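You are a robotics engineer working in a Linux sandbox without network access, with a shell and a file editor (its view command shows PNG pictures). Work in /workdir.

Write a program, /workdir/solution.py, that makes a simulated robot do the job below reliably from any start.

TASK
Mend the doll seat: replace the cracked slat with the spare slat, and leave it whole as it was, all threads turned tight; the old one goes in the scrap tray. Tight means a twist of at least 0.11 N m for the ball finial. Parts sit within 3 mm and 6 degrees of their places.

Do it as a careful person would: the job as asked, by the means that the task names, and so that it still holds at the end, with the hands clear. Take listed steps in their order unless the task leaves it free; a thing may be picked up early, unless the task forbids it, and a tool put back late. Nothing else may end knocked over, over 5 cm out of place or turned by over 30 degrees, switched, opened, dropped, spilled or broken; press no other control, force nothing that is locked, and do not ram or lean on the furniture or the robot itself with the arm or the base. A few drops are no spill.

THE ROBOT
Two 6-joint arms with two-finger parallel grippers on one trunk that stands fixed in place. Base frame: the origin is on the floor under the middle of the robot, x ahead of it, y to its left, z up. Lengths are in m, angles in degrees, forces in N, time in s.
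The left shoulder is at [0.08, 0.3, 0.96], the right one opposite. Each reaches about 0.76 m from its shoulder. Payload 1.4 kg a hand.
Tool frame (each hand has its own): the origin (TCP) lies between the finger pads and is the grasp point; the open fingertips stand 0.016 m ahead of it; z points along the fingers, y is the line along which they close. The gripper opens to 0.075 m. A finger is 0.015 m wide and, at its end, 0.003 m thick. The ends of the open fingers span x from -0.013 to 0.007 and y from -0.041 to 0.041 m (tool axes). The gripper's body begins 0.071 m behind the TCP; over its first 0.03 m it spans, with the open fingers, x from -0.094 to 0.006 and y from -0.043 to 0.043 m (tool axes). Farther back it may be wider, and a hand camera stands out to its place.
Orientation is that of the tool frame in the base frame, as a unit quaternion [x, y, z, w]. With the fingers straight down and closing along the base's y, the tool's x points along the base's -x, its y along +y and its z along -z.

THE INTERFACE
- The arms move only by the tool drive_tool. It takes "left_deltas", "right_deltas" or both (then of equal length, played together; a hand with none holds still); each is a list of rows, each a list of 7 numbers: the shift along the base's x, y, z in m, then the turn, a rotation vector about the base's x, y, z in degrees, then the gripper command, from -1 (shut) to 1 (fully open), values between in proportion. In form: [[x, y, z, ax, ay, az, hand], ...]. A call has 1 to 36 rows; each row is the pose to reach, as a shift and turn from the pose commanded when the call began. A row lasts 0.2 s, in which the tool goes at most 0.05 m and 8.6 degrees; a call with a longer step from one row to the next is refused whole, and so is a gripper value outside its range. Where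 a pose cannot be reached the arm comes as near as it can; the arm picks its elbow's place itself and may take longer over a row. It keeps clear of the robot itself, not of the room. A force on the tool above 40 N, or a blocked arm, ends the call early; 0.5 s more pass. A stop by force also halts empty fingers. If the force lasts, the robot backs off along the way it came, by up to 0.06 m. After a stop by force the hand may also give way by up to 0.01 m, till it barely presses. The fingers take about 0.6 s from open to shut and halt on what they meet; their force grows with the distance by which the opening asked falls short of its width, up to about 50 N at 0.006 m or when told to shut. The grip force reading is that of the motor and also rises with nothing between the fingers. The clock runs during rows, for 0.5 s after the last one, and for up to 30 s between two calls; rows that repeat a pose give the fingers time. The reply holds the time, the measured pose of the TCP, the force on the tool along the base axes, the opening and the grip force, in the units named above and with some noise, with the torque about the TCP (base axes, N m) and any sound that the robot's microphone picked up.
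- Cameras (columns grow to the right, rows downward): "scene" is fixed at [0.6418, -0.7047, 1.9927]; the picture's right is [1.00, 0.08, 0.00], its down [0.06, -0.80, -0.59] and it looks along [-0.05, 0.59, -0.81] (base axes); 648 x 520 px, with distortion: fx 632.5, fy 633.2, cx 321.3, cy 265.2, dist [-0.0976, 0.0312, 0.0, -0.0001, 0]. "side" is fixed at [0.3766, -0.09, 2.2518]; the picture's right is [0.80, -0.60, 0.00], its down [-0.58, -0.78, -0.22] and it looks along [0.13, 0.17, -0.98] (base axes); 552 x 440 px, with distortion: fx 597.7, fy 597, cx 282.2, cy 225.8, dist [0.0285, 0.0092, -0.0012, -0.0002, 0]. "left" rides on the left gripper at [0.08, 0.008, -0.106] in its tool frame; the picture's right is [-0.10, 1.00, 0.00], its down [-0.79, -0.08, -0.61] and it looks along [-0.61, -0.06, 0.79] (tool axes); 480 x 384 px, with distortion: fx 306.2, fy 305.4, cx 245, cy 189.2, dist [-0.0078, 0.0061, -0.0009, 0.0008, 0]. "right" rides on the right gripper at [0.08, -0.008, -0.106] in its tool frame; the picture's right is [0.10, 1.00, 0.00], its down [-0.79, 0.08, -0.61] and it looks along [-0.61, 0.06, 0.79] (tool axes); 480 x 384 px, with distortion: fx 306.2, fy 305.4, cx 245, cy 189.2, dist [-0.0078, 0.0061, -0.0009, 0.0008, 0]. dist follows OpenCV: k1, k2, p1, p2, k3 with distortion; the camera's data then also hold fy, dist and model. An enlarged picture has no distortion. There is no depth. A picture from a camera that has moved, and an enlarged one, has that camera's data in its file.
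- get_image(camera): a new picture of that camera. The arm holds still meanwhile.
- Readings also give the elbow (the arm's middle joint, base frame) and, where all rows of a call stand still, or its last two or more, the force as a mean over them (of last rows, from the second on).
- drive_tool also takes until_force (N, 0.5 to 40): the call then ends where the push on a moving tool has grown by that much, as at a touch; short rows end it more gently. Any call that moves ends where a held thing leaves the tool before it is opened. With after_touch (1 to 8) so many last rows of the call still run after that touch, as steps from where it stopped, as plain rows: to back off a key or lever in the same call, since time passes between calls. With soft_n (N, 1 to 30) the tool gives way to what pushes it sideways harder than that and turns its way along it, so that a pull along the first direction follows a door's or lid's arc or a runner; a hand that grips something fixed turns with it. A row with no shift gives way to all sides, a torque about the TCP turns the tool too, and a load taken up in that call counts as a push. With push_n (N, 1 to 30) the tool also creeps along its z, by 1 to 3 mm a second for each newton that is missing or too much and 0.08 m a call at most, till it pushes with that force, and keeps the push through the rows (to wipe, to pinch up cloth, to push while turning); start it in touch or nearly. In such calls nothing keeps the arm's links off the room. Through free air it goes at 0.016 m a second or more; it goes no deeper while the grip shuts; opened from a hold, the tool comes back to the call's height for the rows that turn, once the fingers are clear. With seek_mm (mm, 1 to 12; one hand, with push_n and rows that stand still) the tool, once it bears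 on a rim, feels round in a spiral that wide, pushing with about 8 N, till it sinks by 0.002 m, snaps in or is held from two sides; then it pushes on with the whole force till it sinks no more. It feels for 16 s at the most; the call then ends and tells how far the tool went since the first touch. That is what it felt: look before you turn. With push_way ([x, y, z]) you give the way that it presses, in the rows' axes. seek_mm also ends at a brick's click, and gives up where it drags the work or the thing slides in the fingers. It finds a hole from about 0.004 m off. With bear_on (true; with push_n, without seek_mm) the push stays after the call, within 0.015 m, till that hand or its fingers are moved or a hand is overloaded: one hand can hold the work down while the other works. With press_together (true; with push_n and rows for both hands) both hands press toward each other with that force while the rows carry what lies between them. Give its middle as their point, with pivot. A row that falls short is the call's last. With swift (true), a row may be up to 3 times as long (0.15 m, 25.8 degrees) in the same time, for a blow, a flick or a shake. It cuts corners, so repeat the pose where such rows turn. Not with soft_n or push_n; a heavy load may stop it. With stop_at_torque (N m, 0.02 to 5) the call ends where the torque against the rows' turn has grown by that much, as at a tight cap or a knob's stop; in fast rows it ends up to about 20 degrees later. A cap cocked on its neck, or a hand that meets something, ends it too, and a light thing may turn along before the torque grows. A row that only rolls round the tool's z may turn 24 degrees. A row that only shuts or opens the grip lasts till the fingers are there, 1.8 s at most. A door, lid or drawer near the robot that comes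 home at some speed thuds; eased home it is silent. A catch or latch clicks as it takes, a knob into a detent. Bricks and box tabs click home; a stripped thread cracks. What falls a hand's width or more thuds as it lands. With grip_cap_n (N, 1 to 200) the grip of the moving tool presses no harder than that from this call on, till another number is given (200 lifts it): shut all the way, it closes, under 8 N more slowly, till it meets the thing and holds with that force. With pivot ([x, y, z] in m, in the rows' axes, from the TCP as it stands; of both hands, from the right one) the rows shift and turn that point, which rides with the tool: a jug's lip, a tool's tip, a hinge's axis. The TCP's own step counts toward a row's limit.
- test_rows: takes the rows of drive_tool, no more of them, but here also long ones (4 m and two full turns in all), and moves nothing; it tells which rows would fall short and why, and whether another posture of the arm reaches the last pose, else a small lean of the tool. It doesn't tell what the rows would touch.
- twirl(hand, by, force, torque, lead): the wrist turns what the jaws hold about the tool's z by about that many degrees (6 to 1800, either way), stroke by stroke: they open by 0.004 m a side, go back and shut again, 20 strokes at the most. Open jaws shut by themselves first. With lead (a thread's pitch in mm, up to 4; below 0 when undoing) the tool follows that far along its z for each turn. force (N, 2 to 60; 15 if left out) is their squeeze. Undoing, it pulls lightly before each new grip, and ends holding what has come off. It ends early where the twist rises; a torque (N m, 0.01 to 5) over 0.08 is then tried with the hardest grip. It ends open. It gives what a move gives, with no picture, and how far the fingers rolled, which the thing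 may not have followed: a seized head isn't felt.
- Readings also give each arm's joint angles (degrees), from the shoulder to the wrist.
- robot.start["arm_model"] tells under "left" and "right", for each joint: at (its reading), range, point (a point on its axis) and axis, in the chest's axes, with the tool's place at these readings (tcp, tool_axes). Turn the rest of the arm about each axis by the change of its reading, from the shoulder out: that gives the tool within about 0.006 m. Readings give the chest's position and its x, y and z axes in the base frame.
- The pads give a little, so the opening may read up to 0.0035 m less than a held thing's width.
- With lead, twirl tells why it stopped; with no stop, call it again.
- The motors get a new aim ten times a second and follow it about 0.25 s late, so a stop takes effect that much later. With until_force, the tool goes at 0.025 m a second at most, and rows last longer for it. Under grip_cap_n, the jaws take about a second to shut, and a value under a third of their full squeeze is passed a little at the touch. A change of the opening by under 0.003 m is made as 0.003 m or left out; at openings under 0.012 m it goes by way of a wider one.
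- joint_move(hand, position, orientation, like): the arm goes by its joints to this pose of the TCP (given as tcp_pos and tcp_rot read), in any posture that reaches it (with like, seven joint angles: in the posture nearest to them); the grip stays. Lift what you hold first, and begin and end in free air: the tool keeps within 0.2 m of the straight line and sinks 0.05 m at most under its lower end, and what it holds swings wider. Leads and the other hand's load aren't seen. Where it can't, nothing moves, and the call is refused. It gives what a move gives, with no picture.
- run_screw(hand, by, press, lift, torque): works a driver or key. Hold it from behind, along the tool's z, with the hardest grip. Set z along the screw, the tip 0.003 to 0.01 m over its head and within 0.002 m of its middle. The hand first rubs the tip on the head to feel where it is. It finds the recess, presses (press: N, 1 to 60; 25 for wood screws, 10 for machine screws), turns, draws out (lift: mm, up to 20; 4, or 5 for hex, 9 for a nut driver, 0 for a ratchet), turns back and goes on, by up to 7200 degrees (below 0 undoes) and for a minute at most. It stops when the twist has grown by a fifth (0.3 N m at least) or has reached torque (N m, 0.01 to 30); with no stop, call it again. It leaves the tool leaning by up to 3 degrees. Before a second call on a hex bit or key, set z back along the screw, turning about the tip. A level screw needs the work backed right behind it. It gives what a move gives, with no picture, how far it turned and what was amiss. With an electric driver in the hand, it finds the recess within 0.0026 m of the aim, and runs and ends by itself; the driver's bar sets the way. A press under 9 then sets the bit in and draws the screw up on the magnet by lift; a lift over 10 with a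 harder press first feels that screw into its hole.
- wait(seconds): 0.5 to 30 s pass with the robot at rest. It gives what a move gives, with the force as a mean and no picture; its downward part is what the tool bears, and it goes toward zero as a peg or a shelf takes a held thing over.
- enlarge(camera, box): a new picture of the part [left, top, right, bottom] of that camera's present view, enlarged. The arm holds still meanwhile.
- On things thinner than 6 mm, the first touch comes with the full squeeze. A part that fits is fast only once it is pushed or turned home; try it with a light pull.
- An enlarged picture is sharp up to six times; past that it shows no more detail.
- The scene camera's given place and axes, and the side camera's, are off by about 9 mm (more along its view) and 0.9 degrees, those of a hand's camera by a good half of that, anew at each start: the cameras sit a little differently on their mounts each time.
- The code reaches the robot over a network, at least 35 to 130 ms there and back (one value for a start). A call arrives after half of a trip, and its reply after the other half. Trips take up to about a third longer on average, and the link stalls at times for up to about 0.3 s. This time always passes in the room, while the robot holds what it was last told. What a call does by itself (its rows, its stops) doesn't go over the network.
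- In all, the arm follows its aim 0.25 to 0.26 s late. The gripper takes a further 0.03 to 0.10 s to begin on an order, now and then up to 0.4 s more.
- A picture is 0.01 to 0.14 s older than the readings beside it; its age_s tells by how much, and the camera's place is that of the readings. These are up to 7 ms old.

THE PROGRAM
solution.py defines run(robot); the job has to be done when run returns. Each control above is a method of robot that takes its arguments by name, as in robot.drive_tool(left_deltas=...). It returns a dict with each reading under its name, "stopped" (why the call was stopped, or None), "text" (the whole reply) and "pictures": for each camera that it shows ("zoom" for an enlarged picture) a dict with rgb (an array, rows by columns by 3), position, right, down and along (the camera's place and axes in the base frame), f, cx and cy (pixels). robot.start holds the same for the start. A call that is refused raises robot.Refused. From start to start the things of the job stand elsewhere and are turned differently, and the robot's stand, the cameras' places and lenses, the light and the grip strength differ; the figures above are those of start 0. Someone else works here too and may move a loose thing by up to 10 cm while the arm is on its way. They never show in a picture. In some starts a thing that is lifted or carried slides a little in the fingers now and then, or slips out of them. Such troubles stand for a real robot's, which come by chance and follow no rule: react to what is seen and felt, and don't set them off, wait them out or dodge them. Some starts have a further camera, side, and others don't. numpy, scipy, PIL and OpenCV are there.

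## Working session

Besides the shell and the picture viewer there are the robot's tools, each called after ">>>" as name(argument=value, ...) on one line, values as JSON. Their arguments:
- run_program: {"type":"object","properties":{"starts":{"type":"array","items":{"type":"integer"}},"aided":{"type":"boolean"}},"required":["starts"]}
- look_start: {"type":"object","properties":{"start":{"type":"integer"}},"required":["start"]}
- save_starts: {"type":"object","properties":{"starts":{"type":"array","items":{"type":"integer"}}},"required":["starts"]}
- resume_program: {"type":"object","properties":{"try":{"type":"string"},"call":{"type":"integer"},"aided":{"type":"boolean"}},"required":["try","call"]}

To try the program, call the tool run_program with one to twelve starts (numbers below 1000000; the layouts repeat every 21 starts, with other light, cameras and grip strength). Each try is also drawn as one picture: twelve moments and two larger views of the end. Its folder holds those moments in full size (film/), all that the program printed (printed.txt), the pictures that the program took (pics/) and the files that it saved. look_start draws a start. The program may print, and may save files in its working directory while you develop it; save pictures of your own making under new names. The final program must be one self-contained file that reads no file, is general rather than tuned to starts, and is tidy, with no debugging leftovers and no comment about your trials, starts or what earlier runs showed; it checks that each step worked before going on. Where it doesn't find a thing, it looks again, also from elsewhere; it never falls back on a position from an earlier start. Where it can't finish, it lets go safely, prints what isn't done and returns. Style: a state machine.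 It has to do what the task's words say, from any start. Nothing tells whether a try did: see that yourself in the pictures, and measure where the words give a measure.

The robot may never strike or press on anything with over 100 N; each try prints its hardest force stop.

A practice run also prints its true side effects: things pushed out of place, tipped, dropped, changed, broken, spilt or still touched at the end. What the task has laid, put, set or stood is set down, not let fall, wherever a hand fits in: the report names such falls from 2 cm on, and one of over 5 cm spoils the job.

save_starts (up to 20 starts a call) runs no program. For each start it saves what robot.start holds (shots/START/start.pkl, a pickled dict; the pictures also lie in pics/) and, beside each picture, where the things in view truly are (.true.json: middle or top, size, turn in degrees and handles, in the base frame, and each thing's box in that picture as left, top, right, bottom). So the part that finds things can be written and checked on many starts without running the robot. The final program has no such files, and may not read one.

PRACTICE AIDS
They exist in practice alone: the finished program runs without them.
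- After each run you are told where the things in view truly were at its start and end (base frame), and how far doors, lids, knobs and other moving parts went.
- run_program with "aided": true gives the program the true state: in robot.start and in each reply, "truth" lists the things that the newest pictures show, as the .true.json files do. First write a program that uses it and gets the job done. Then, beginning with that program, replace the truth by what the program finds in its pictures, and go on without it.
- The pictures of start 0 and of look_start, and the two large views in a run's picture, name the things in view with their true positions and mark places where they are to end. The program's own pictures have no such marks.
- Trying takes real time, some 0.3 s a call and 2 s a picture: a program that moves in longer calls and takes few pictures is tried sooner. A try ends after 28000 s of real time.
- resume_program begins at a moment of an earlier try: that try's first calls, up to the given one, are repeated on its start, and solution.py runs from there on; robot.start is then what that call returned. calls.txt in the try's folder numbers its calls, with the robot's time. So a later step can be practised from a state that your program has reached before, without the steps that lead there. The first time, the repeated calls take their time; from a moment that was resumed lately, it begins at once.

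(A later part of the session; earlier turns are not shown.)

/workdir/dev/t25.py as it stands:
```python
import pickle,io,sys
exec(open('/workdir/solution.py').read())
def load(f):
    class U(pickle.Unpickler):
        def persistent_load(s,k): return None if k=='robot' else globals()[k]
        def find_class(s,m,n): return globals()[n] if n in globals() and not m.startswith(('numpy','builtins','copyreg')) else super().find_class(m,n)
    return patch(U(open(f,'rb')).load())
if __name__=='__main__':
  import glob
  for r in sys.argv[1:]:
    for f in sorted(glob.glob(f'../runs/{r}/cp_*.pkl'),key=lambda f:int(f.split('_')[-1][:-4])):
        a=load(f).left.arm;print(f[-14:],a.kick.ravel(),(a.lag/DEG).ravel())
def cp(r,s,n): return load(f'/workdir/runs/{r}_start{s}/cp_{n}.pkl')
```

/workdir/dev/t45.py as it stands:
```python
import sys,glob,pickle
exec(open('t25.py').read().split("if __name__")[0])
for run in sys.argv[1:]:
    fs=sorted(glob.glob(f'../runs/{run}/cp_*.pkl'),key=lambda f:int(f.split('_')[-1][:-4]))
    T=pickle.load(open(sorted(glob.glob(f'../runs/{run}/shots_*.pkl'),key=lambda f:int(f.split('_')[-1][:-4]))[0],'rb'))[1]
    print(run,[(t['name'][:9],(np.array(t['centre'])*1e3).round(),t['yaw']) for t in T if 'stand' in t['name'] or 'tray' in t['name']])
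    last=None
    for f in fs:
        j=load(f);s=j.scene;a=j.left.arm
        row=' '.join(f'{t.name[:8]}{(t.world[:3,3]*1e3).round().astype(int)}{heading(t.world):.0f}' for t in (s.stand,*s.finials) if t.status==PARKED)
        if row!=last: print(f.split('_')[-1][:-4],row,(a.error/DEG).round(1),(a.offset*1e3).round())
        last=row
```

```bash
cd /workdir/dev; for s in 3 11 12 20 0; do echo "=== $s"; grep -E "^## cp|TROUBLE|place|fetch by" ../runs/054_start$s/log.txt | cut -c1-200 | awk '{printf "%s | ", $0; if ($0 ~ /TROUBLE/) print ""}' | sed 's/## cp //g; s/ finial/F/g'; echo; done
```

```text
=== 3
0 search slat stand t=0.0 | 34 shots t=53.1 | 34 find_crack  t=53.1 | 39 draw_near  t=90.8 | 39 remove rightF t=90.8 | 168 park rightF t=359.7 | 360 place [ 93.    90.     9.     0.06  -0.13 -64.3 ] | 186 remove leftF t=382.2 | 424 park leftF t=776.0 | 776 place [110.   315.    -0.    -0.03  -0.08   2.89] | 442 remove top rail t=796.5 | 468 park top rail t=827.5 | 828 place [ 40. 245.  -0.   0.   0.   0.] | 488 remove top slat t=852.3 | 509 park top slat t=879.6 | 880 place [ 40. 200.  -0.   0.   0.   0.] | 529 remove middle slat t=905.1 | 551 park middle slat t=934.3 | 934 place [ 40. 160.   0.   0.   0.   0.] | 571 remove cracked slat t=960.0 | 596 hand_over cracked slat t=993.2 | 632 scrap cracked slat t=1038.7 | 1039 tray place [  0.     0.     0.     0.     0.   179.21] 0.017492712389672822 | 650 fetch spare slat t=1099.5 | 1100 fetch by left [ 22.    -0.    32.5   23.49  -0.   178.46] | 678 fit spare slat t=1129.2 | 784 fetch middle slat t=1230.1 | 1230 fetch by left [-22.   0.  29.   0. -15.   0.] | 808 fit middle slat t=1255.7 | 904 fetch top slat t=1350.3 | 1350 fetch by left [-22.   0.  29.   0. -15.   0.] | 932 fit top slat t=1380.0 | 991 fetch top rail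 t=1444.5 | 1444 fetch by left [-35.    0.   19.5   0.  -10.    0. ] | TROUBLE 1473.4 fetch Trouble('the left arm was stopped: stopped in row 7 (left hand): the held thing left the tool; the commanded pose is now the measured one') ['fetch', 'lift', 'move', 'go'] | 
1016 recover  t=1473.4 | 1025 search top rail t=1489.8 | 1078 shots t=1576.6 | 1078 fetch top rail t=1576.6 | 1577 fetch by left [ 35.    -0.    19.5   31.26  -0.   177.27] | 1101 fit top rail t=1629.5 | TROUBLE 1635.3 fit Trouble('the left arm was stopped: stopped in row 5 (left hand): the held thing left the tool; the commanded pose is now the measured one') ['fit', 'enter', 'travel', 'fly', 'go'] | 
1103 recover  t=1635.3 | 1112 search top rail t=1651.5 | 1165 shots t=1738.4 | 1165 fetch top rail t=1738.4 | 1738 fetch by left [-35.    0.   19.5   0.  -10.    0. ] | 1192 fit top rail t=1794.9 | 1239 fetch leftF t=1845.7 | 1846 fetch by left [ -2.81  -4.04  24.18  17.32 -33.14  53.31] | TROUBLE 1855.8 fetch Missing('the leftF is not to be seen') ['fetch', 'take', 'close_on', 'travel', 'look', 'look'] | 
1246 recover  t=1855.8 | 1254 search leftF t=1871.5 | 1307 shots t=1958.2 | 1307 fetch leftF t=1958.2 | 1958 fetch by left [-10.87   0.    17.15  -0.   -95.    -0.  ] | 1338 park leftF t=2018.0 | 2018 place [ -12.31  309.21    7.59 -102.87   17.34  129.77] | 1360 fetch leftF t=2046.4 | 2046 fetch by left [-10.94   0.    20.6    0.   -77.     0.  ] | TROUBLE 2123.8 fetch Trouble('the left hand does not get where it should') ['fetch', 'take', 'close_on', 'align'] | 
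1438 recover  t=2123.8 | 1446 fetch leftF t=2139.5 | 2140 fetch by left [-10.94   0.    20.6    0.   -77.     0.  ] | 1531 park leftF t=2224.4 | 2224 place [  58.56  316.52    7.57  109.8     4.78 -138.3 ] | 1549 fetch leftF t=2245.5 | 2246 fetch by left [ -6.98   0.    27.66   0.   -34.     0.  ] | TROUBLE 2289.6 fetch Trouble('the left hand does not get where it should') ['fetch', 'take', 'close_on', 'align'] | 
1588 recover  t=2289.6 | TROUBLE 2296.2 recover Trouble('the left arm was stopped: stopped in row 6 (left hand): the arm was blocked; the commanded pose is now the measured one') ['recover', 'withdraw', 'rest', 'take_up', 'fl | 
1592 recover  t=2296.2 | TROUBLE 2301.0 recover Trouble('the left arm was stopped: stopped in row 8 (left hand): the arm was blocked (forearm on something outside); the commanded pose is now the mea ['recover', 'withdraw', 'm | 
1595 recover  t=2301.0 | TROUBLE 2305.8 recover Trouble('the left arm was stopped: stopped in row 9 (left hand): the arm was blocked (forearm on something outside); the commanded pose is now the mea ['recover', 'withdraw', 'm | 
1598 recover  t=2305.8 | TROUBLE 2310.6 recover Trouble('the left arm was stopped: stopped in row 9 (left hand): the arm was blocked (forearm on something outside); the commanded pose is now the mea ['recover', 'withdraw', 'm | 
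1625 end t=2350.3 | 
=== 11
0 search slat stand t=0.0 | 34 shots t=50.4 | 34 find_crack  t=50.4 | 39 draw_near  t=84.8 | 39 remove rightF t=84.8 | 179 park rightF t=356.6 | 357 place [ 93.    90.     9.     0.07   0.04 -96.54] | 204 remove leftF t=383.6 | 336 park leftF t=666.9 | 667 place [110.   315.     0.     0.09   0.07 -12.64] | 354 remove top rail t=686.3 | 373 park top rail t=709.9 | 710 place [ 40. 245.   0.   0.   0.   0.] | 393 remove top slat t=733.0 | 414 park top slat t=759.5 | 760 place [ 40. 200.   0.   0.   0.   0.] | 434 remove middle slat t=783.5 | 457 park middle slat t=812.9 | 813 place [ 40. 160.   0.   0.   0.   0.] | 477 remove cracked slat t=841.8 | 502 hand_over cracked slat t=873.4 | 524 scrap cracked slat t=904.8 | 905 tray place [  0.     0.     0.     0.     0.   -45.37] 0.02 | 540 fetch spare slat t=953.7 | 954 fetch by left [40.  0. 32.  0.  0.  0.] | 571 park spare slat t=983.3 | 983 place [-20. 127.   9.   0.   0.   0.] | 598 fetch spare slat t=1015.9 | 1016 fetch by left [-22.   0.  29.   0. -15.   0.] | 627 fit spare slat t=1043.6 | 680 fetch middle slat t=1098.0 | 1098 fetch by left [-22.   0.  29.   0. -15.   0.] | 711 fit middle slat t=1128.9 | 778 fetch top slat t=1194.3 | 1194 fetch by left [-22.   0.  29.   0. -15.   0.] | 814 fit top slat t=1228.4 | 880 fetch top rail t=1292.1 | 1292 fetch by left [-35.    0.   19.5   0.  -10.    0. ] | 903 fit top rail t=1315.4 | 1045 fetch leftF t=1432.1 | 1432 fetch by left [ -0.09  -4.37  24.66  23.21 -23.69  86.61] | 1070 fit leftF t=1456.8 | 1107 tighten leftF t=1499.3 | TROUBLE 1521.6 tighten Missing('the leftF is not between the fingers') ['tighten', 'screw', 'stroke', 'clasp'] | 
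1127 recover  t=1521.6 | 1135 search leftF t=1536.3 | 1188 shots t=1618.0 | TROUBLE 1618.0 search Missing('the leftF is not to be seen') ['search'] | 
1188 recover  t=1618.0 | 1196 search leftF t=1659.5 | 1258 shots t=1757.8 | 1258 fetch leftF t=1757.8 | TROUBLE 1757.8 fetch Trouble('the leftF is out of reach') ['fetch'] | 
1258 recover  t=1757.8 | 1266 fetch leftF t=1799.3 | TROUBLE 1799.3 fetch Trouble('the leftF is out of reach') ['fetch'] | 
1266 recover  t=1799.3 | 1274 fetch leftF t=1811.3 | TROUBLE 1811.3 fetch Trouble('the leftF is out of reach') ['fetch'] | 
1274 recover  t=1811.3 | 1282 fetch leftF t=1822.8 | TROUBLE 1822.8 fetch Trouble('the leftF is out of reach') ['fetch'] | 
1282 recover  t=1822.8 | 1314 end t=1867.6 | 
=== 12
0 search slat stand t=0.0 | 34 shots t=51.4 | 34 find_crack  t=51.4 | 39 draw_near  t=86.2 | 39 remove rightF t=86.2 | 228 park rightF t=407.7 | 408 place [ 93.    90.     9.    -0.06  -0.21 -98.88] | 246 remove leftF t=428.7 | 402 park leftF t=746.6 | 747 place [110.   315.    -0.    -0.17  -0.01  -1.76] | 420 remove top rail t=767.3 | 439 park top rail t=790.6 | 791 place [ 40. 200.  -0.   0.   0.   0.] | 458 remove top slat t=813.6 | 472 park top slat t=834.8 | 835 place [ 40. 160.  -0.   0.   0.   0.] | 493 remove middle slat t=863.5 | 516 park middle slat t=892.7 | 893 place [-20. 127.   9.   0.   0.   0.] | 542 remove cracked slat t=928.2 | 573 hand_over cracked slat t=965.5 | 595 scrap cracked slat t=997.0 | 997 tray place [ 7.44 18.56  0.    0.    0.   -6.85] 0.017285824322782632 | 612 fetch spare slat t=1061.4 | 1061 fetch by left [-22.    0.   32.5   0.  -15.    0. ] | 641 fit spare slat t=1090.9 | 707 fetch middle slat t=1160.5 | 1160 fetch by left [-22.   0.  29.   0. -15.   0.] | 731 fit middle slat t=1185.4 | 809 fetch top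 slat t=1260.5 | 1260 fetch by left [-16.   0.  31.   0. -20.   0.] | 833 fit top slat t=1285.4 | 879 fetch top rail t=1335.5 | 1336 fetch by left [-35.    0.   19.5   0.  -10.    0. ] | 903 fit top rail t=1362.4 | 950 fetch leftF t=1411.3 | 1411 fetch by left [ -1.03  -4.81  24.18  24.43 -30.2   75.2 ] | TROUBLE 1421.2 fetch Missing('the leftF is not to be seen') ['fetch', 'take', 'close_on', 'travel', 'look', 'look'] | 
957 recover  t=1421.2 | 965 search leftF t=1437.4 | 1018 shots t=1520.1 | 1018 fetch leftF t=1520.1 | 1520 fetch by left [ -2.67  -4.14  24.18  17.96 -32.92  55.27] | TROUBLE 1600.0 fetch Trouble('the left hand does not get where it should') ['fetch', 'take', 'close_on', 'align'] | 
1070 recover  t=1600.0 | 1078 fetch leftF t=1616.0 | 1616 fetch by left [ -4.36   0.23  24.66  -0.8  -29.99  -3.  ] | TROUBLE 1670.7 fetch Trouble('the left hand does not get where it should') ['fetch', 'take', 'close_on', 'align'] | 
1131 recover  t=1670.7 | 1139 fetch leftF t=1686.2 | 1686 fetch by left [ -3.88  -2.01  24.66   7.18 -29.42  26.79] | TROUBLE 1729.1 fetch Trouble('the left hand does not get where it should') ['fetch', 'take', 'close_on', 'align'] | 
1187 recover  t=1729.1 | 1219 end t=1778.6 | 
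=== 20
0 search slat stand t=0.0 | 34 shots t=50.8 | 34 find_crack  t=50.8 | 39 draw_near  t=85.1 | 69 remove rightF t=120.0 | 193 park rightF t=378.0 | 378 place [  93.     90.      9.      0.07   -0.02 -132.98] | 218 remove leftF t=405.6 | 369 park leftF t=704.3 | 704 place [110.   315.     0.     0.01  -0.38 -50.63] | 389 remove top rail t=726.4 | 408 park top rail t=751.3 | 751 place [ 40. 245.   0.   0.   0.   0.] | 428 remove top slat t=774.8 | 449 park top slat t=801.8 | 802 place [ 40. 200.   0.   0.   0.   0.] | 469 remove middle slat t=826.6 | 485 park middle slat t=850.5 | 850 place [ 40. 160.   0.   0.   0.   0.] | 507 remove cracked slat t=877.9 | 532 hand_over cracked slat t=911.0 | 587 scrap cracked slat t=972.3 | 972 tray place [  0.     0.     0.     0.     0.   148.97] 0.02 | 606 fetch spare slat t=1031.2 | 1031 fetch by left [-16.   0.  33.   0. -20.   0.] | 630 fit spare slat t=1054.3 | 834 fetch middle slat t=1230.8 | 1231 fetch by left [-16.   0.  31.   0. -20.   0.] | 865 fit middle slat t=1263.6 | 917 fetch top slat t=1317.7 | 1318 fetch by left [-22.   0.  29.   0. -15.   0.] | 948 fit top slat t=1348.9 | 1002 fetch top rail t=1404.7 | 1405 fetch by left [-35.    0.   19.5   0.  -10.    0. ] | 1055 fit top rail t=1455.1 | 1112 fetch leftF t=1511.6 | TROUBLE 1511.6 fetch Trouble('the leftF is out of reach') ['fetch'] | 
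1112 recover  t=1511.6 | 1120 fetch leftF t=1528.8 | TROUBLE 1528.8 fetch Trouble('the leftF is out of reach') ['fetch'] | 
1120 recover  t=1528.8 | 1128 fetch leftF t=1541.1 | TROUBLE 1541.1 fetch Trouble('the leftF is out of reach') ['fetch'] | 
1128 recover  t=1541.1 | 1136 fetch leftF t=1552.9 | TROUBLE 1552.9 fetch Trouble('the leftF is out of reach') ['fetch'] | 
1136 recover  t=1552.9 | 1168 end t=1598.9 | 
=== 0
0 search slat stand t=0.0 | 34 shots t=52.2 | 34 find_crack  t=52.2 | 39 draw_near  t=89.0 | 39 remove rightF t=89.0 | 148 park rightF t=336.1 | 336 place [-93.    90.     9.    -0.02  -0.11 123.76] | 165 remove leftF t=353.6 | 318 park leftF t=660.8 | 661 place [ 40.   315.     0.     0.05  -0.09  50.12] | 336 remove top rail t=680.3 | 354 park top rail t=701.3 | 701 place [ 40. 245.   0.   0.   0.   0.] | 374 remove top slat t=727.1 | 399 park top slat t=759.2 | 759 place [ 40. 200.   0.   0.   0.   0.] | 419 remove middle slat t=786.4 | 435 park middle slat t=812.1 | 812 place [ 40. 160.   0.   0.   0.   0.] | 456 remove cracked slat t=840.4 | TROUBLE 871.9 remove Missing('the seat is not to be seen') ['remove', 'draw_out', 'look', 'look'] | 
477 recover  t=871.9 | 482 search seat t=881.5 | 535 shots t=968.3 | TROUBLE 968.3 search Missing('the seat is not to be seen') ['search'] | 
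535 recover  t=968.3 | 540 search seat t=979.9 | 602 shots t=1080.4 | 602 hand_over cracked slat t=1080.4 | 642 scrap cracked slat t=1132.3 | 1132 tray place [  0.     0.     0.     0.     0.   -30.54] 0.02 | TROUBLE 1169.1 scrap Trouble('the cracked slat is not down in the tray') ['scrap', 'lay_in_tray'] | 
654 recover  t=1169.1 | 659 scrap cracked slat t=1176.8 | 1177 tray place [  0.     0.     0.     0.     0.   -16.43] 0.02 | 675 draw_near  t=1221.8 | 675 fetch spare slat t=1221.8 | 1222 fetch by left [45.  0. 33.  0. 24.  0.] | 708 park spare slat t=1254.8 | TROUBLE 1254.8 park Trouble('there is no room for the spare slat') ['park'] | 
709 recover  t=1254.8 | 714 park spare slat t=1264.8 | TROUBLE 1264.8 park Trouble('there is no room for the spare slat') ['park'] | 
715 recover  t=1264.8 | 720 park spare slat t=1272.8 | TROUBLE 1272.8 park Trouble('there is no room for the spare slat') ['park'] | 
721 recover  t=1272.8 | 726 park spare slat t=1281.1 | TROUBLE 1281.1 park Trouble('there is no room for the spare slat') ['park'] | 
727 recover  t=1281.1 | TROUBLE 1295.9 park Trouble('there is no room for the spare slat') ['park'] | 
768 end t=1352.6 | 
```

```bash
cd /workdir/dev; sed -n 286,410p p6_work.py; cat p5_scene.py
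```

```text
    def clasp(self, part, grip, force=HARD):
        if abs(self.arm.close(force) - part.width(grip) + 1.5 * MM) > 3.5 * MM:
            raise Missing(part, "between the fingers")

    def take(self, part, grip):
        self.close_on(part, grip)
        self.hold(part)

    def hold(self, part):
        part.hang(HELD, self.arm.body, GRIPPED)

    def measure(self, part):
        """Look closely at how the part lies in the fingers; gives the fit."""
        self.hold(part)
        fit = self.look(*self.details(part), loose=None if part.kind is FINIALS else part)
        self.hold(part)
        return fit

    @staticmethod
    def details(part):
        if part.kind is FINIALS:
            return [(part, (0, 0, 0.004), 4)]
        return [(part, (end * part.kind.reach, 0, 0.008), 3) for end in (-1, 1)]

    def draw_out(self, part):
        """Lift the part in the hand straight off the seat."""
        scene, arm = self.scene, self.arm
        height = scene.on_seat(part)[2, 3]
        home = max(part.homes, key=lambda frame: frame[:3, 0] @ scene.on_seat(part)[:3, 0])
        if part.kind is FINIALS:
            home = part.home @ turn(z=heading(scene.on_seat(part)))
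        while height < STUD_TOP + 3 * MM:
            step = min(0.04, STUD_TOP + 10 * MM - height)
            arm.move(self.tool_for(part, scene.seat.world @ raised(home, height + step - home[2, 3])), speed=0.03)
            rise = scene.apart(part, self.look(blur=12.0))[2, 3] - height
            note("out", round(rise * 1e3, 1), mmdeg(gap(home, scene.on_seat(part)))); tr(arm.link, part.name[-4:], "frame")  # dev
            if rise < step / 4:
                raise Trouble(f"the {part.name} does not come out")
            height += rise

    def lift(self):
        """Lift the part in the hand off the table."""
        self.arm.move(raised(self.arm.tool, 0.03), speed=0.04)
        fit = self.measure(self.load)
        if self.load.kind is FINIALS:
            self.scene.orient(self.load, fit)

    def set_down(self, part, place):
        """Put the part in the hand at this place and let go of it."""
        arm, stand = self.arm, self.scene.stand
        local = inverse(stand.world) @ place
        drop, tolerance = (0.007, 2.5 * MM) if local[2, 3] > 0.005 else (0.018, 7 * MM)

        def poised():
            return self.swing(part, min(part.world[2, 3] - place[2, 3], drop + 2 * MM)) @ stand.world @ raised(local, drop)

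        self.travel(lambda: self.tool_for(part, stand.world @ raised(local, 0.03)), stand)
        self.measure(part)
        arm.move(self.tool_for(part, poised()), speed=0.03)
        self.look()
        self.align(part, poised, tolerance, part.kind.reach, rise=12 * MM)
        arm.touch_down()
        self.look()
        note("down", mmdeg(gap(stand.world @ local, part.world))); tr(arm.link, part.name[-4:])  # dev
        if part.world[2, 3] - place[2, 3] > 0.018:
            raise Trouble(f"something is in the way of the {part.name}")
        arm.believe(raised(arm.tool, place[2, 3] - part.world[2, 3]), arm.joints())
        arm.body.place(arm.tool)
        self.let_go(part, self.scene.put_aside)

    def let_go(self, part, settle):
        """Open, rise off the part and see that it stays."""
        arm = self.arm
        arm.set_opening(arm.opening + MARGIN + 1.5 * MM)
        settle(part)
        self.focus = part.landmark
        arm.move(self.leaned(raised(arm.tool, 0.03)), speed=0.06)
        self.look()

    def lower_and_open(self, part):
        """Put the part down beside the stand, or in the tray, by touch alone."""
        arm, scene = self.arm, self.scene
        spot = carry(scene.stand.world, [0, 0.2, 0]) if arm.side == "left" else scene.tray.world[:3, 3]
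        above = pose(spot, (turn(z=azimuth(arm, spot) + 180 - heading(arm.tool)) @ arm.tool)[:3, :3])
        self.fly(above)
        arm.move(self.leaned(above, TABLE + 0.045), speed=0.05)
        arm.touch_down(12)
        arm.set_opening(arm.opening + MARGIN)
        scene.lose(part)

    def lay_in_tray(self, slat):
        """Set the slat in the hand down in the tray, whichever way up it is held."""
        arm, scene, tray = self.arm, self.scene, self.scene.tray
        rests = np.eye(4), UPSIDE_DOWN, slat.kind.lying, slat.kind.lying @ turn(z=180)
        rest = max(rests, key=lambda frame: tilt(frame @ slat.grip))

        def tool(place, height):
            return self.leaned(self.tool_for(slat, tray.world @ place), TABLE + height)

        def room(place):
            try:
                space = scene.clearance(tool(place, 0.016), slat.width(slat.grip) + MARGIN, [(slat, slat.grip)])
                in_view = arm.sees(tool(place, 0.05), tray.world[:3, 3])
            except Trouble:
                return -1.0
            return min(space, 0.012) + 0.008 * in_view - 0.1 * np.linalg.norm(place[:2, 3])

        out = turn(z=azimuth(arm, tray.world[:3, 3]) - heading(tray.world))
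        spots = product((0, 0.02), (-0.015, 0, 0.015), (-105, -90, -75, -30, 0, 30, 75, 90, 105, 150, 180, 210))
        place = max((out @ shift(-back, side) @ turn(z=yaw) @ rest for back, side, yaw in spots), key=room)
        note("tray place", mmdeg(gap(rest, place)), room(place))  # dev
        self.travel(lambda: tool(place, 0.05), tray)
        self.measure(slat)
        arm.move(tool(place, 0.012), speed=0.04)
        arm.touch_down()
        self.look()
        tr(arm.link, "crack")  # dev
        x, y, z = carry(inverse(tray.world) @ slat.world, [0, 0, 0.017])
        if abs(x) > 0.06 or abs(y) > 0.05 or z > 0.04:
            raise Trouble(f"the {slat.name} is not down in the tray")
        arm.set_opening(arm.opening + MARGIN + 4 * MM)
        slat.hang(SCRAPPED, None, None)
        arm.move(arm.tool @ shift(z=-0.015), self.leaned(raised(arm.tool @ shift(z=-0.03), 0.05)), speed=0.05)



# ---------------------------------------------------------------- the things on the table

PITCH, THREAD = 1.0 * MM, 6.1 * MM
BALL, BALL_RADIUS = np.array([0, 0, 0.0191]), 0.0119
STAND_TOP, RIDGE_TOP, PLATE_TOP, POST_TOP, STUD_TOP = 0.009, 0.021, 0.064, 0.166, 0.189
SEAT_TOP = TABLE + 0.211
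SEAT_MIDDLE = np.array([0, -0.059, 0])
UPSIDE_DOWN = shift(z=0.034) @ turn(x=180)

ORIENT = [0.65]
SEATED, PARKED, HELD, SCRAPPED = "seated", "parked", "held", "scrapped"
STANDING, LYING = spread(2, 2, 0.2, 0.5, 0.2, 2), spread(2, 2, 2, 2, 2, 2)
GRIPPED, SLIDING = spread(1, 0.5, 1, 1, 1.5, 1), spread(2, 0.5, 2, 1, 3, 1)


def top_grips(*choices):
    """Grips on a bar's faces from either end, each given by mm back from the middle, mm up from the foot, and pitch."""
    return [turn(z=sense) @ shift(-back * MM, 0, up * MM) @ fingers_down(0, pitch)
            for back, up, pitch in choices for sense in (0, 180)]


def under_grips(*choices):
    """The like from below, for the hand that takes a bar over from the other."""
    return [turn(x=180) @ grip for grip in top_grips(*[(-ahead, -up, pitch) for ahead, up, pitch in choices])]


def edge_grips(middle, thickness):
    """Grips across the edges of a bar that lies on its face; those with its foot to their right come first."""
    tips = shift(0, thickness / 2 - 4.5 * MM, middle) @ turn(x=90)
    return [turn(z=sense) @ tips @ fingers_down(yaw, pitch) @ shift(z=-0.0165)
            for yaw in (0, 180) for pitch in (0, 15, 30) for sense in (0, 180)]


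def ball_grip(yaw, pitch, depth=0.009):
    """A grip on a finial with the fingertips this far past the middle of its ball."""
    return shift(*BALL) @ fingers_down(yaw, pitch) @ shift(0.001, 0, depth - 0.016)


def about_ball(middle, rest):
    """The pose of a finial that is turned like this frame and has the middle of its ball at this point."""
    return pose(middle, rest[:3, :3]) @ shift(*-BALL)


def directions(step):
    """Frames whose z axes point all ways, about this many degrees apart."""
    return [turn(z=yaw) @ turn(y=lean) for lean in range(0, 181, step)
            for yaw in np.linspace(0, 360, int(360 / step * np.sin(lean * DEG)) + 1, endpoint=False)]


@dataclass(eq=False)
class Kind:
    """What the parts of one sort have in common."""

    shape: list
    width: float            # between the pads, held by its faces
    girth: float            # the same, held by its edges
    lying: np.ndarray       # its pose on a surface when it has fallen over
    entry: float            # the height on the seat at which it engages
    reach: float            # from its middle to where it engages
    offsets: list = ()      # in mm, away from the camera and to its left: where to try in turn
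    lead: np.ndarray = None     # how it is cocked on its way in
    grips: list = ()
    under: list = ()
    edges: list = ()


SLATS = Kind(back_slat(), width=0.008, girth=0.0208, lying=shift(z=0.004) @ turn(x=90) @ shift(z=-0.017),
             entry=POST_TOP, reach=0.062,
             offsets=[(0, 0), (0, 0), (0, 0.5), (0, -0.5), (0, 0), (0, 0.9), (0, -0.9)],
             lead=shift(-1 * MM, 0, 3 * MM) @ turn(y=2.6),
             grips=top_grips((22, 29, 15), (16, 31, 20), (22, 32.5, 15), (16, 33, 20), (12, 33, 30), (20, 32, 0)),
             under=under_grips((35, 10, 20), (45, 10, 0), (-35, 10, 20)), edges=edge_grips(0.019, 0.008))
RAILS = Kind(top_rail(), width=0.022, girth=0.033, lying=shift(z=0.011) @ turn(x=90) @ shift(z=-0.0165),
             entry=STUD_TOP, reach=0.072,
             offsets=[(0, 0), (-1, 0), (1, 0), (0, 0.8), (0, -0.8), (0, 0), (-2, 0), (2, 0)], lead=np.eye(4),
             grips=top_grips((35, 19.5, 10), (35, 19.5, 20), (30, 19.5, 30)),
             under=under_grips((40, 0, 10), (50, 0, 0), (-40, 0, 20)), edges=edge_grips(0.0165, 0.022))
FINIALS = Kind(ball_finial(), width=0.0238, girth=0.0238, lying=shift(z=BALL_RADIUS) @ turn(y=77) @ shift(*-BALL),
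               entry=STUD_TOP, reach=0.0)
END_GRIPS = top_grips((0, 32, 0), (-20, 32, 0), (-40, 32, 0), (-40, 33, -6), (-46, 32, -3), (-40, 33, -12),
                      (-45, 33, -24), (-45, 33, -36))
SEAT_GRIPS = top_grips((2, 20, 10), (2, 20, 20), (2, 20, 0))


def upright(frame):
    return tilt(frame) < 30


def by_edges(grip):
    return abs(grip[2, 1]) > 0.7


class Missing(Trouble):
    """A thing is not where it was."""

    def __init__(self, thing, where="to be seen"):
        super().__init__(f"the {thing.name} is not {where}")
        self.thing = thing


class Thing(Body):
    """Something that stands on the table."""

    def __init__(self, name, shape, local, sigma=None):
        super().__init__(local, shape, sigma=sigma)
        self.name, self.status, self.known = name, PARKED, False
        self.last_seen, self.stray = np.zeros(2), np.inf

    def may_be_at(self, points):
        """Whether the thing, while it is lost, can have got to these points."""
        return np.linalg.norm(points[..., :2] - self.last_seen, axis=-1) < self.stray


class Part(Thing):
    """A piece that comes off the seat."""

    def __init__(self, name, kind, home):
        super().__init__(name, kind.shape, home)
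        self.kind, self.home = kind, home
        self.undone, self.tight = 0.0, True

    @property
    def homes(self):
        """Its place in the seat, one and the other way round."""
        return self.home, self.home @ turn(z=180)

    @property
    def at_home(self):
        return self.status == SEATED and abs(self.local[2, 3] - self.home[2, 3]) < 3 * MM

    @property
    def landmark(self):
        """What has to show in a picture for the part's place to be sure."""
        return self.parent if self.status == SEATED else self

    @property
    def grip(self):
        """The tool's pose on the part while it is held."""
        return inverse(self.local)

    def width(self, grip):
        return self.kind.girth if by_edges(grip) else self.kind.width

    def course(self, home):
        """The two ends of its way in or out, given the lower one."""
        return [home, raised(home, STUD_TOP - self.home[2, 3])]

    def hang(self, status, parent, sigma):
        """Leave the part where it is, but let it go with another body from now on."""
        self.status, self.known = status, True
        self.place(self.world if parent is None else inverse(parent.world) @ self.world, parent, sigma)


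class Scene:
    """Where everything is, kept up to date from the hands' cameras."""

    def __init__(self, arms):
        self.arms = arms
        self.seat = Thing("seat", FRAME, on_table(0, 0), spread(3, 3, 0.1, 0.1, 0.1, 2))
        self.stand = Thing("slat stand", STAND, on_table(0, 0), spread(1, 1, 0.1, 0.1, 0.1, 0.5))
        self.tray = Thing("scrap tray", TRAY, on_table(0, 0), spread(3, 3, 0.1, 0.1, 0.1, 1.5))
        self.slats = [Part(f"{name} slat", SLATS, shift(z=PLATE_TOP + 0.034 * level))
                      for level, name in enumerate(("lowest", "middle", "top"))]
        self.rail = Part("top rail", RAILS, shift(z=POST_TOP))
        self.finials = [Part(f"{name} finial", FINIALS, shift(x, 0, 0.180))
                        for name, x in (("right", -0.072), ("left", 0.072))]
        for part in (*self.slats, self.rail, *self.finials):
            self.put_home(part)
        self.spare = Part("spare slat", SLATS, self.slats[0].home)
        self.parts = [*self.slats, self.rail, *self.finials, self.spare]
        self.work_place = None
        self.leeway = 0.0       # how much of the generous room that is kept round the forearm may be given up

    @property
    def things(self):
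        """Everything whose place is known, but for what has been scrapped."""
        return [thing for thing in (self.seat, self.stand, self.tray, *self.parts)
                if thing.known and getattr(thing.parent, "known", True) and thing.status != SCRAPPED]

    @property
    def lost(self):
        return [thing for thing in (self.stand, self.seat, self.tray, *self.parts) if not thing.known]

    def group(self, root):
        return [root] + [part for part in self.parts if part.parent is root]

    def held(self, arm):
        return [part for part in self.parts if part.parent is arm.body]

    def on_seat(self, part):
        return inverse(self.seat.world) @ part.world

    def engaged(self, part):
        """Whether the part is in its grooves or on its studs."""
        frame = self.on_seat(part)
        inline = np.linalg.norm(frame[:2, 3] - part.home[:2, 3]) < 8 * MM and upright(frame)
        return inline and -5 * MM < frame[2, 3] - part.home[2, 3] and frame[2, 3] < STUD_TOP + 3 * MM

    def put_home(self, part, height=None):
        """Note that the part is in the seat: in its place, or at this height over it."""
        part.status, part.known = SEATED, True
        local = part.home if height is None else raised(part.home, height - part.home[2, 3])
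        rise = 2.0 if part.kind is FINIALS else 0.5
        part.place(local, self.seat, spread(0.3, 0.3, rise, 0.3, 0.3, 0.3))

    def put_aside(self, part):
        """Note that the part stands or lies where it is."""
        frame = part.world
        x, y = carry(inverse(self.stand.world), frame[:3, 3])[:2]
        on_stand = abs(x) < 0.11 and abs(y) < 0.14
        level = on_table(*frame[:2, 3], heading(frame)) @ shift(z=STAND_TOP * on_stand)
        stands = upright(frame) and abs(frame[2, 3] - level[2, 3]) < 0.012
        if stands:
            part.place(level)
        elif part.kind is FINIALS and not upright(frame):
            axis = turn(z=np.arctan2(frame[1, 2], frame[0, 2]) / DEG) @ turn(y=tilt(frame))
            part.place(about_ball(carry(frame, BALL), axis))
        part.hang(PARKED, self.stand if on_stand else None, STANDING if stands else LYING)

    def lose(self, thing):
        """Note that the thing has to be looked for: near its last place, and farther afield each time."""
        if not thing.known:
            thing.stray += 0.07
            return
        for arm in self.arms:
            arm.body.place(arm.tool)
        if thing in self.parts:
            thing.hang(PARKED, None, LYING)
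        thing.known, thing.last_seen, thing.stray = False, thing.world[:2, 3], 0.2

    def clearance(self, tool, opening, load=(), ignore=()):
        """The gap that the hand at this pose, with its (part, grip) load, leaves to everything else."""
        pieces = hand_bodies(tool, opening)
        lowest = min(carry(piece.world, solid.points)[:, 2].min() for piece in pieces for solid in piece.shape)
        skipped = [part for part, _ in load] + list(ignore)
        pieces += [Body(inverse(grip), part.shape, pieces[0]) for part, grip in load]
        others = [thing for thing in self.things if thing not in skipped]
        return min(0.04 if lowest > TABLE - 2 * MM else lowest - TABLE, clearance(pieces, [Body(np.eye(4), TRUNK), *others]),
                   clearance([Body(tool, FOREARM)], others) + self.leeway)

    # ---- keeping track

    @staticmethod
    def best_fit(trials, bodies, target, enough=2.0, rate=None):
        """Run trials, each of which sets up and gives a fit, and keep the one that suits the target best."""
        before, best = [(body, body.local) for body in bodies], None
        for trial in trials:
            for body, local in before:
                body.local = local
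            fit = trial()
            found, expected = fit.support(*target)
            score = rate(found, expected) if rate else fit.score(target) + 0.3 * fit.score()
            if best is None or score > best[0]:
                best = score, fit, found, expected, [body.local for body in bodies]
            if found >= enough * expected and best[1] is fit:
                break
        for body, local in zip(bodies, best[4]):
            body.local = local
        return best[1:4]

    def look(self, arm, target, details=(), blur=8.0, loose=None):
        """Fit the hand and the things to a new picture, and to enlargements round (body, point, zoom) details.

        A loose part is one that may have swivelled between the pads."""
        shot, things, hand = arm.shoot(), self.things, arm.body
        for other in self.arms:
            other.body.sigma = None
        hand.place(arm.tool, sigma=arm.uncertainty())
        for thing in things:
            if thing.status == PARKED:
                thing.expected = thing.local
        views, bodies = [shot.view(hand)], things + [hand]
        for other in self.arms:
            views[0].screens += [] if other is arm else hand_bodies(other.tool, other.opening)
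        before = [body.local for body in bodies]

        def trial(x, y, width):
            hand.local = hand.expected @ shift(x, y)
            return Fit(views, things, width)

        def swivel(gripped, angle):
            loose.place(shift(z=0.008) @ turn(y=angle) @ shift(z=-0.008) @ gripped, hand, SLIDING)
            return Fit(views, things, 5.0)

        starts = [(0, 0, blur), (0, 0, 4.0), (0, 0, 24.0)]
        starts += [(0.012 * x, 0.012 * y, 10.0) for x, y in ((0, 1), (0, -1), (1, 0), (-1, 0))]
        fit, found, expected = self.best_fit([partial(trial, *start) for start in starts], bodies,
                                             self.group(target), 0.75)
        if expected >= 12 and found < 0.45 * expected:
            show(fit, self, arm)  # dev
            for body, local in zip(bodies, before):
                body.local = local
            raise Missing(target)
        if loose:
            self.best_fit([partial(swivel, loose.local, angle) for angle in (0, 6, -6, 12, -12, 20, -20)], bodies, [loose])
            loose.expected = loose.local
        if details:
            boxes = [views[0].box(carry(body.world, point), zoom) for body, point, zoom in details]
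            fit = Fit(views + [arm.shoot(box).view(hand) for box in boxes], things, 5.0)
        arm.believe(hand.world, shot.angles)
        if target is self.seat:
            self.recentre(arm, shot.angles)
        show(fit, self, arm)  # dev
        return fit

    def orient(self, finial, fit):
        """If the held finial does not suit these pictures, find which way it points."""
        found, expected = fit.support(finial)
        if found >= ORIENT[0] * expected:
            return
        hand, gripped = finial.parent, finial.local

        def trial(rest):
            finial.place(about_ball(carry(gripped, BALL), gripped @ rest), hand, spread(3, 3, 3, 10, 10, 1))
            return Fit(fit.views, [finial], 9.0)

        hand.sigma = None
        _, best, out_of = self.best_fit([partial(trial, rest) for rest in directions(30)], [finial], [finial])
        note("orient", found, expected, best, out_of, mmdeg(gap(gripped, finial.local)))  # dev
        finial.place(finial.local if best / out_of > found / expected + 0.15 else gripped, hand, GRIPPED)

    def recentre(self, arm, angles):
        """The hand and the seat can drift together unseen: draw both a little toward where the joints have the hand."""
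        hand = arm.body.world
        arm.forget(0.15)
        x, y, *_, yaw = gap(hand, arm.forward(angles)[0])
        move = shift(*hand[:2, 3] + (x, y)) @ turn(z=yaw / DEG) @ shift(*-hand[:2, 3])
        arm.body.local, self.seat.local = move @ hand, move @ self.seat.local
        arm.believe(arm.body.world, angles)

    def apart(self, part, fit):
        """The held part's pose on the seat by these pictures, allowing that the seat may have been lifted along."""
        seat, hand = self.seat, part.parent
        before = [(body, body.local, body.sigma) for body in (*self.group(seat), hand, part)]
        seat.place(seat.local, sigma=spread(6, 6, 6, 4, 4, 3))
        hand.sigma = None
        Fit(fit.views, self.group(seat) + [part], 10.0)
        result = self.on_seat(part)
        for body, local, sigma in before:
            body.local, body.sigma = local, sigma
        return result

    # ---- searching

    def views(self, shots):
        """These pictures, each hung on a tool of its own that carries what the hand holds."""
        views = [shot.view(shot.tool()) for shot in shots]
        for shot, view in zip(shots, views):
            view.screens += [Body(part.local, part.shape, view.camera.parent) for part in self.held(shot.arm)]
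        return views

    def resting(self):
        return [thing for thing in self.things if thing.status != HELD]

    def fits_in(self, part, frame):
        """Whether nothing else takes up the room that the part would need in this pose."""
        others = [other for other in self.resting() if other is not part] + [Body(self.seat.world, UNDER_SEAT)]
        lowest = min(carry(frame, solid.points)[:, 2].min() for solid in part.shape)
        return lowest > TABLE - 6 * MM and clearance([Body(frame, part.shape)], others) > -4 * MM

    def settle(self, root, views, options, sigma, least, share):
        """Try a thing at these (pose, view) options; gives the best fit, if enough of the thing's edges show in it."""
        group, usual, small = self.group(root), root.sigma, root in self.parts
        shown = group + self.resting()
        bodies = shown + [view.camera.parent for view in views]
        before = [body.local for body in bodies]

        def trial(frame, view):
            root.place(frame, sigma=sigma)
            fit = Fit([view], shown, 8.0 if small else 16.0)
            if not small:
                return fit
            return Fit([other for other in views if other is view or other.shows(root.world[:3, 3])], shown, 9.0)

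        def rate(found, expected):
            return found - 0.7 * expected if found >= least and self.fits_in(root, root.world) else -np.inf

        trials = [partial(trial, *option) for option in options]
        fit, found, expected = self.best_fit(trials, bodies, group, rate=rate if small else None)
        note("find", root.name, found, expected, len(fit.views), (root.world[:3, 3] * 1e3).round(), round(tilt(root.world)), round(heading(root.world)))  # dev
        root.known = found >= max(least, share * expected) and (not small or self.fits_in(root, root.world))
        if not root.known:
            for body, local in zip(bodies, before):
                body.local = local
        root.place(root.local, sigma=usual)
        return fit if root.known else None

    def likely(self, root, views, rests, count):
        """The (pose, view) options that suit the colours best, for a thing that rests like one of these frames."""
        options, others, last = [], self.resting(), root.local
        for root.local in rests:
            options += [(*guess, view) for view in views
                        for guess in guesses(view, root, self.group(root), others, root.may_be_at, 3)]
        root.local = last
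        taken = Body(self.seat.world, UNDER_SEAT if self.seat.known else ())
        options = [option for option in options if clearance([Body(option[1], root.shape)], [taken]) > -6 * MM]
        return [option[1:] for option in sorted(options, key=lambda option: -option[0])[:count]]

    def find(self, thing, shots):
        """Search these pictures for the seat, the stand or the tray; tells whether it is there."""
        views = self.views(shots)
        options = self.likely(thing, views, [on_table(0, 0)], 8)
        fit = self.settle(thing, views, options, spread(25, 25, 0.1, 0.1, 0.1, 12), 50, 0.6)
        if fit:
            shot = shots[views.index(fit.views[0])]
            shot.arm.believe(fit.views[0].camera.parent.world, shot.angles)
        return thing.known

    def find_part(self, part, shots):
        """Search these pictures for a part that is back in the seat, or stands or lies somewhere."""
        views = self.views(shots)
        if self.find_in_seat(part, views):
            return True
        if part.kind is FINIALS:
            options = self.ball_options(part, views)
        else:
            floors = [on_table(0, 0) @ shift(z=height) for height in (0, STAND_TOP, RIDGE_TOP, PLATE_TOP)]
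            options = self.likely(part, views, floors[:2], 4)
            options += self.likely(part, views, [floor @ part.kind.lying for floor in floors[:1] + floors[2:]], 8)
        if options and self.settle(part, views, options, spread(8, 8, 8, 8, 8, 8), 20, 0.65):
            self.put_aside(part)
        return part.known

    def find_in_seat(self, part, views):
        home = self.seat.world @ part.home
        taken = any(other.status == SEATED and other.home is part.home for other in self.parts)
        if taken or not part.may_be_at(home[:3, 3]):
            return False
        rises = [THREAD, THREAD / 3] if part.kind is FINIALS else [0, part.kind.entry - part.home[2, 3]]
        nearest = min(views, key=lambda view: np.linalg.norm(view.project(home[:3, 3]) - view.middle))
        options = [(raised(home, rise), nearest) for rise in rises]
        if self.settle(part, views, options, spread(1, 1, 4, 1, 2, 1), 20, 0.7):
            self.put_home(part, max(part.home[2, 3], self.on_seat(part)[2, 3]))
            if part.kind is FINIALS:
                part.undone, part.tight = min(part.local[2, 3] - part.home[2, 3], THREAD), False
        return part.known

    def ball_options(self, finial, views):
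        """(pose, view) options for a finial that stands or lies where these pictures show something round."""
        balls = [(*guess, view) for view in views for floor in (STAND_TOP / 2, PLATE_TOP) for guess
                 in ball_guesses(view, self.resting(), BALL_RADIUS, TABLE + floor + BALL_RADIUS, finial.may_be_at, 2)]
        rests = [np.eye(4)] + [turn(z=yaw) @ turn(y=lean) for lean in (77, 130) for yaw in range(0, 360, 60)]
        return [(about_ball(ball, rest), view)
                for score, ball, view in sorted(balls, key=lambda ball: -ball[0])[:5] for rest in rests if score > 0]

    def adjust(self, shots, blur):
        """Make the arms' errors and the places of the large things agree with all these pictures."""
        roots, sightings = [thing for thing in (self.seat, self.stand, self.tray) if thing.known], []
        for shot in shots:
            tool, before = shot.tool(), [(thing, thing.local) for thing in self.things]
            fit = Fit([shot.view(tool)], self.things, blur)
            for root in roots:
                found, expected = fit.support(*self.group(root))
                if found >= max(40, 0.65 * expected):
                    sightings.append((shot, root, inverse(root.world) @ tool.world))
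            for thing, local in before:
                thing.local = local
        arms, frames = list(dict.fromkeys(shot.arm for shot in shots)), [root.local for root in roots]

        def misfit(values):
            errors, moves = values[:9 * len(arms)].reshape(-1, 9), values[9 * len(arms):].reshape(-1, 3)
            for arm, error in zip(arms, errors):
                error = arm.likely_errors @ error
                arm.error, arm.offset = error[:6], error[6:]
            for root, frame, (x, y, yaw) in zip(roots, frames, moves):
                root.local = frame @ shift(0.03 * x, 0.03 * y) @ turn(z=6 * yaw)
            return np.concatenate([values] + [gap(shot.arm.forward(shot.angles)[0], root.world @ tool)
                                              / spread(3, 3, 3, 0.6, 0.6, 0.6) for shot, root, tool in sightings])

        unknowns = np.zeros(9 * len(arms) + 3 * len(roots))
        result = least_squares(misfit, unknowns, loss="soft_l1", f_scale=2, max_nfev=12)
        misfit(result.x)
        covariance = np.linalg.inv(result.jac.T @ result.jac)
        for at, arm in zip(range(0, 99, 9), arms):
            arm.doubt = arm.likely_errors @ covariance[at:at + 9, at:at + 9] @ arm.likely_errors.T
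            arm.usual = arm.error, arm.offset
        note("adjust", len(sightings), round(result.cost, 1))  # dev
```

```bash
cd /workdir/dev; L=../runs/054_start12/log.txt; sed -n '/## cp 402/,/## cp 420/p' $L | cut -c1-190; sed -n '/## cp 950/,/## cp 1078/p' $L | cut -c1-170 | head -60; python3 t45.py 054_start12 | cut -c1-200 | head -40
```

```text
## cp 402 park left finial t=746.6
747 place [110.   315.    -0.    -0.17  -0.01  -1.76]
      look#407 [ 0.9 -0.5  0.1  2.6  2.6 -4.6] seat [489. 129.] -47 leftfi:25/27
      look#409 [ 0.9 -0.5  0.1  2.6  2.6 -4.6] seat [489. 129.] -47 leftfi:26/27
      look#411 [ 0.9 -0.5  0.1  2.6  2.6 -4.6] seat [489. 129.] -47 leftfi:86/113
      look#413 [ 0.9 -0.5  0.1  2.6  2.6 -4.6] seat [489. 129.] -47 leftfi:29/31
760 align [ 0.32  1.15 -0.95  0.61  0.48  0.02]
761 sink 19.6 of 20.4
763 sink 1.2 of 20.4
      look#417 [ 0.9 -0.5  0.1  2.6  2.6 -4.6] seat [489. 129.] -47 leftfi:27/29
764 down [ 1.95 -2.59  0.52 -0.78  1.06 -0.22]
      truth ('ball fi', 464, 395, 744, -45.0, 0) ('ball fi', 649, 506, 736, -48.0, 2)
      look#420 [ 0.8 -0.5  0.2  2.6  1.8 -4.3] seat [489. 129.] -47 leftfi:36/37
## cp 420 remove top rail t=767.3
## cp 950 fetch left finial t=1411.3
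1411 fetch by left [ -1.03  -4.81  24.18  24.43 -30.2   75.2 ]
      look#955 [ 0.6 -0.6 -0.3  2.3  2.  -4.3] seat [488. 128.] -47 
      look#957 [ 0.6 -0.6 -0.3  2.3  2.  -4.3] seat [488. 128.] -47 leftfi:2/39
TROUBLE 1421.2 fetch Missing('the left finial is not to be seen') ['fetch', 'take', 'close_on', 'travel', 'look', 'look']
## cp 957 recover  t=1421.2
## cp 965 search left finial t=1437.4
## cp 1018 shots t=1520.1
      truth ('ball fi', 599, 539, 735, 165.0, 180) ('cracked', 708, 11, 728, 112.0, 90)
1520 find left finial 73 81 11 [594. 544. 719.] 6 -3
## cp 1018 fetch left finial t=1520.1
1520 fetch by left [ -2.67  -4.14  24.18  17.96 -32.92  55.27]
      look#1024 [ 0.6 -0.6 -0.3  2.3  2.  -4.3] seat [489. 130.] -47 
      look#1026 [ 0.7 -0.6  0.2  2.6  2.3 -4.5] seat [489. 130.] -47 leftfi:33/42
1558 align [  5.16   0.47 -18.16  -0.82  -0.34   0.34]
      look#1028 [ 0.7 -0.5  0.1  2.6  1.4 -3.8] seat [489. 130.] -47 leftfi:33/39
1560 align [ 0.56  3.01 -8.38  1.04  1.23  0.25]
      look#1030 [ 0.7 -0.4  0.1  2.7  1.4 -3.8] seat [489. 130.] -47 leftfi:26/37
1562 align [-0.1  -0.91 -2.07 -0.43 -0.11  0.22]
      look#1032 [ 1.  -0.2  0.2  2.6  1.8 -4. ] seat [489. 130.] -47 leftfi:29/38
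1564 align [ 5.06  4.26 -2.11 -0.26 -0.86  0.23]
      look#1034 [ 1.  -0.3  0.3  2.9  2.  -4.1] seat [489. 130.] -47 leftfi:33/41
1566 align [-3.81  2.19 -6.51 -0.26  0.65  0.11]
      look#1036 [ 0.9 -0.4  0.1  2.6  2.  -4.2] seat [489. 130.] -47 leftfi:29/45
1567 align [-9.81 -4.29 -3.35 -0.51  1.09  0.29]
      look#1038 [ 0.7 -0.3  0.1  2.6  2.4 -4.8] seat [489. 130.] -47 leftfi:29/47
1569 align [-10.54  -6.33  -2.17  -1.27   1.87  -0.02]
      look#1040 [ 0.5 -0.4  0.2  2.6  1.8 -4.7] seat [489. 130.] -47 leftfi:30/45
1571 align [-4.58 -4.66 -2.66  0.01  1.9  -0.09]
      look#1042 [ 0.5 -0.5  0.2  2.8  1.7 -4.6] seat [489. 130.] -47 leftfi:32/43
1572 align [-0.3   3.16 -3.44  0.21  0.36 -0.52]
      look#1049 [ 0.4 -0.4  0.4  3.   1.9 -4.8] seat [489. 130.] -47 leftfi:31/42
1579 align [-0.13  4.2  -2.   -1.24 -0.31 -0.01]
      look#1056 [ 0.3 -0.5  0.5  3.2  1.8 -4.9] seat [489. 130.] -47 leftfi:31/41
1588 align [-0.38  6.1  -4.94 -2.32 -1.26  0.25]
      look#1058 [ 0.1 -0.6  0.6  3.3  1.9 -5.1] seat [489. 130.] -47 leftfi:29/38
1589 align [ 2.37  4.31 -6.88 -0.27  0.24  0.44]
      look#1060 [-0.1 -0.7  0.5  3.1  1.6 -5. ] seat [489. 130.] -47 leftfi:37/46
1591 align [-0.78  1.06 -7.18  0.52 -0.04  0.08]
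      look#1062 [-0.  -0.7  0.6  3.2  1.5 -4.9] seat [489. 130.] -47 leftfi:31/41
1592 align [-0.01  2.12 -7.97  0.23 -0.03  0.26]
      look#1064 [-0.2 -0.7  0.7  3.   1.8 -5.3] seat [489. 130.] -47 leftfi:29/43
1594 align [-4.95 -4.17 -5.45 -0.61 -0.1   0.49]
      look#1066 [-0.3 -0.4  0.2  3.1  1.7 -5.5] seat [489. 130.] -47 leftfi:29/49
1596 align [-11.28 -11.41  -3.02  -0.85   1.6    0.13]
      look#1068 [-0.3 -0.4  0.1  3.1  1.7 -5.4] seat [489. 130.] -47 leftfi:30/46
1598 align [-7.08 -7.61 -1.71 -1.13  1.64 -1.04]
      look#1070 [-0.4 -0.4  0.1  3.   1.5 -5.4] seat [489. 130.] -47 leftfi:34/48
TROUBLE 1600.0 fetch Trouble('the left hand does not get where it should') ['fetch', 'take', 'close_on', 'align']
## cp 1070 recover  t=1600.0
## cp 1078 fetch left finial t=1616.0
054_start12 [('slat stan', array([336., 427., 730.]), -58.0), ('scrap tra', array([715.,  13., 737.]), -45.0)]
0 slat sta[  0   0 720]0 [0. 0. 0. 0. 0. 0.] [0. 0. 0.]
34 slat sta[326 427 720]-55 [ 0.6 -0.4  0.   2.5  1.5 -3.7] [ 7. -1. -3.]
228 slat sta[326 427 720]-56 [ 0.1 -0.3  0.3  2.4  1.6 -3.5] [ 7. -6.  2.]
246 slat sta[326 427 720]-56 right fi[456 400 729]-155 [-0.8 -0.  -0.5  2.4  1.3 -3.9] [-2. -7. -1.]
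420 slat sta[326 427 720]-56 right fi[456 400 729]-155 left fin[651 509 720]-58 [ 0.8 -0.5  0.2  2.6  1.8 -4.3] [ 7.  0. -7.]
458 slat sta[329 426 720]-57 right fi[458 396 729]-157 left fin[642 511 720]-58 [ 0.3 -0.6 -0.4  2.9  0.7 -4.1] [ 1. -1. -8.]
493 slat sta[329 426 720]-57 right fi[458 396 729]-156 left fin[643 512 720]-58 [-0.3 -0.6 -0.2  2.5  0.6 -4.5] [ 2. -6. -6.]
542 slat sta[329 427 720]-57 right fi[458 397 730]-156 left fin[643 512 720]-58 [-0.4 -0.1 -0.6  2.5  0.3 -4.6] [ 1. -9. -5.]
641 slat sta[330 427 720]-57 right fi[459 396 730]-157 left fin[643 512 720]-58 [ 0.1 -0.3 -0.2  2.7  0.6 -4.3] [ 3. -7. -3.]
731 slat sta[329 427 720]-57 right fi[458 397 730]-156 left fin[644 512 720]-57 [-0.5  0.1 -0.9  2.6  0.3 -4.7] [-1. -9. -4.]
833 slat sta[329 427 720]-57 right fi[458 396 729]-156 left fin[645 512 720]-58 [-0.1 -0.3 -0.8  2.6  0.5 -4.4] [-2. -5. -7.]
903 slat sta[330 427 720]-57 right fi[459 396 729]-156 left fin[643 513 720]-58 [ 0.3 -0.3 -0.7  2.9  0.8 -4.1] [ 1. -2. -7.]
1018 slat sta[332 427 720]-58 right fi[461 396 729]-157 left fin[594 544 720]-3 [ 0.6 -0.6 -0.3  2.3  2.  -4.3] [ 5. -2. -6.]
1070 slat sta[332 427 720]-58 right fi[461 396 729]-157 left fin[595 545 720]-2 [-0.4 -0.4  0.1  3.   1.5 -5.4] [  8. -12.   2.]
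1131 slat sta[332 427 720]-58 right fi[461 396 729]-157 left fin[597 544 720]-3 [-0.2 -1.4  1.7  2.9  3.7 -6.1] [  9. -12.   6.]
1187 slat sta[332 427 720]-58 right fi[461 396 729]-157 left fin[597 546 720]-2 [-0.3 -1.6  2.9  2.5  1.1 -5.3] [  7. -10.  10.]
```

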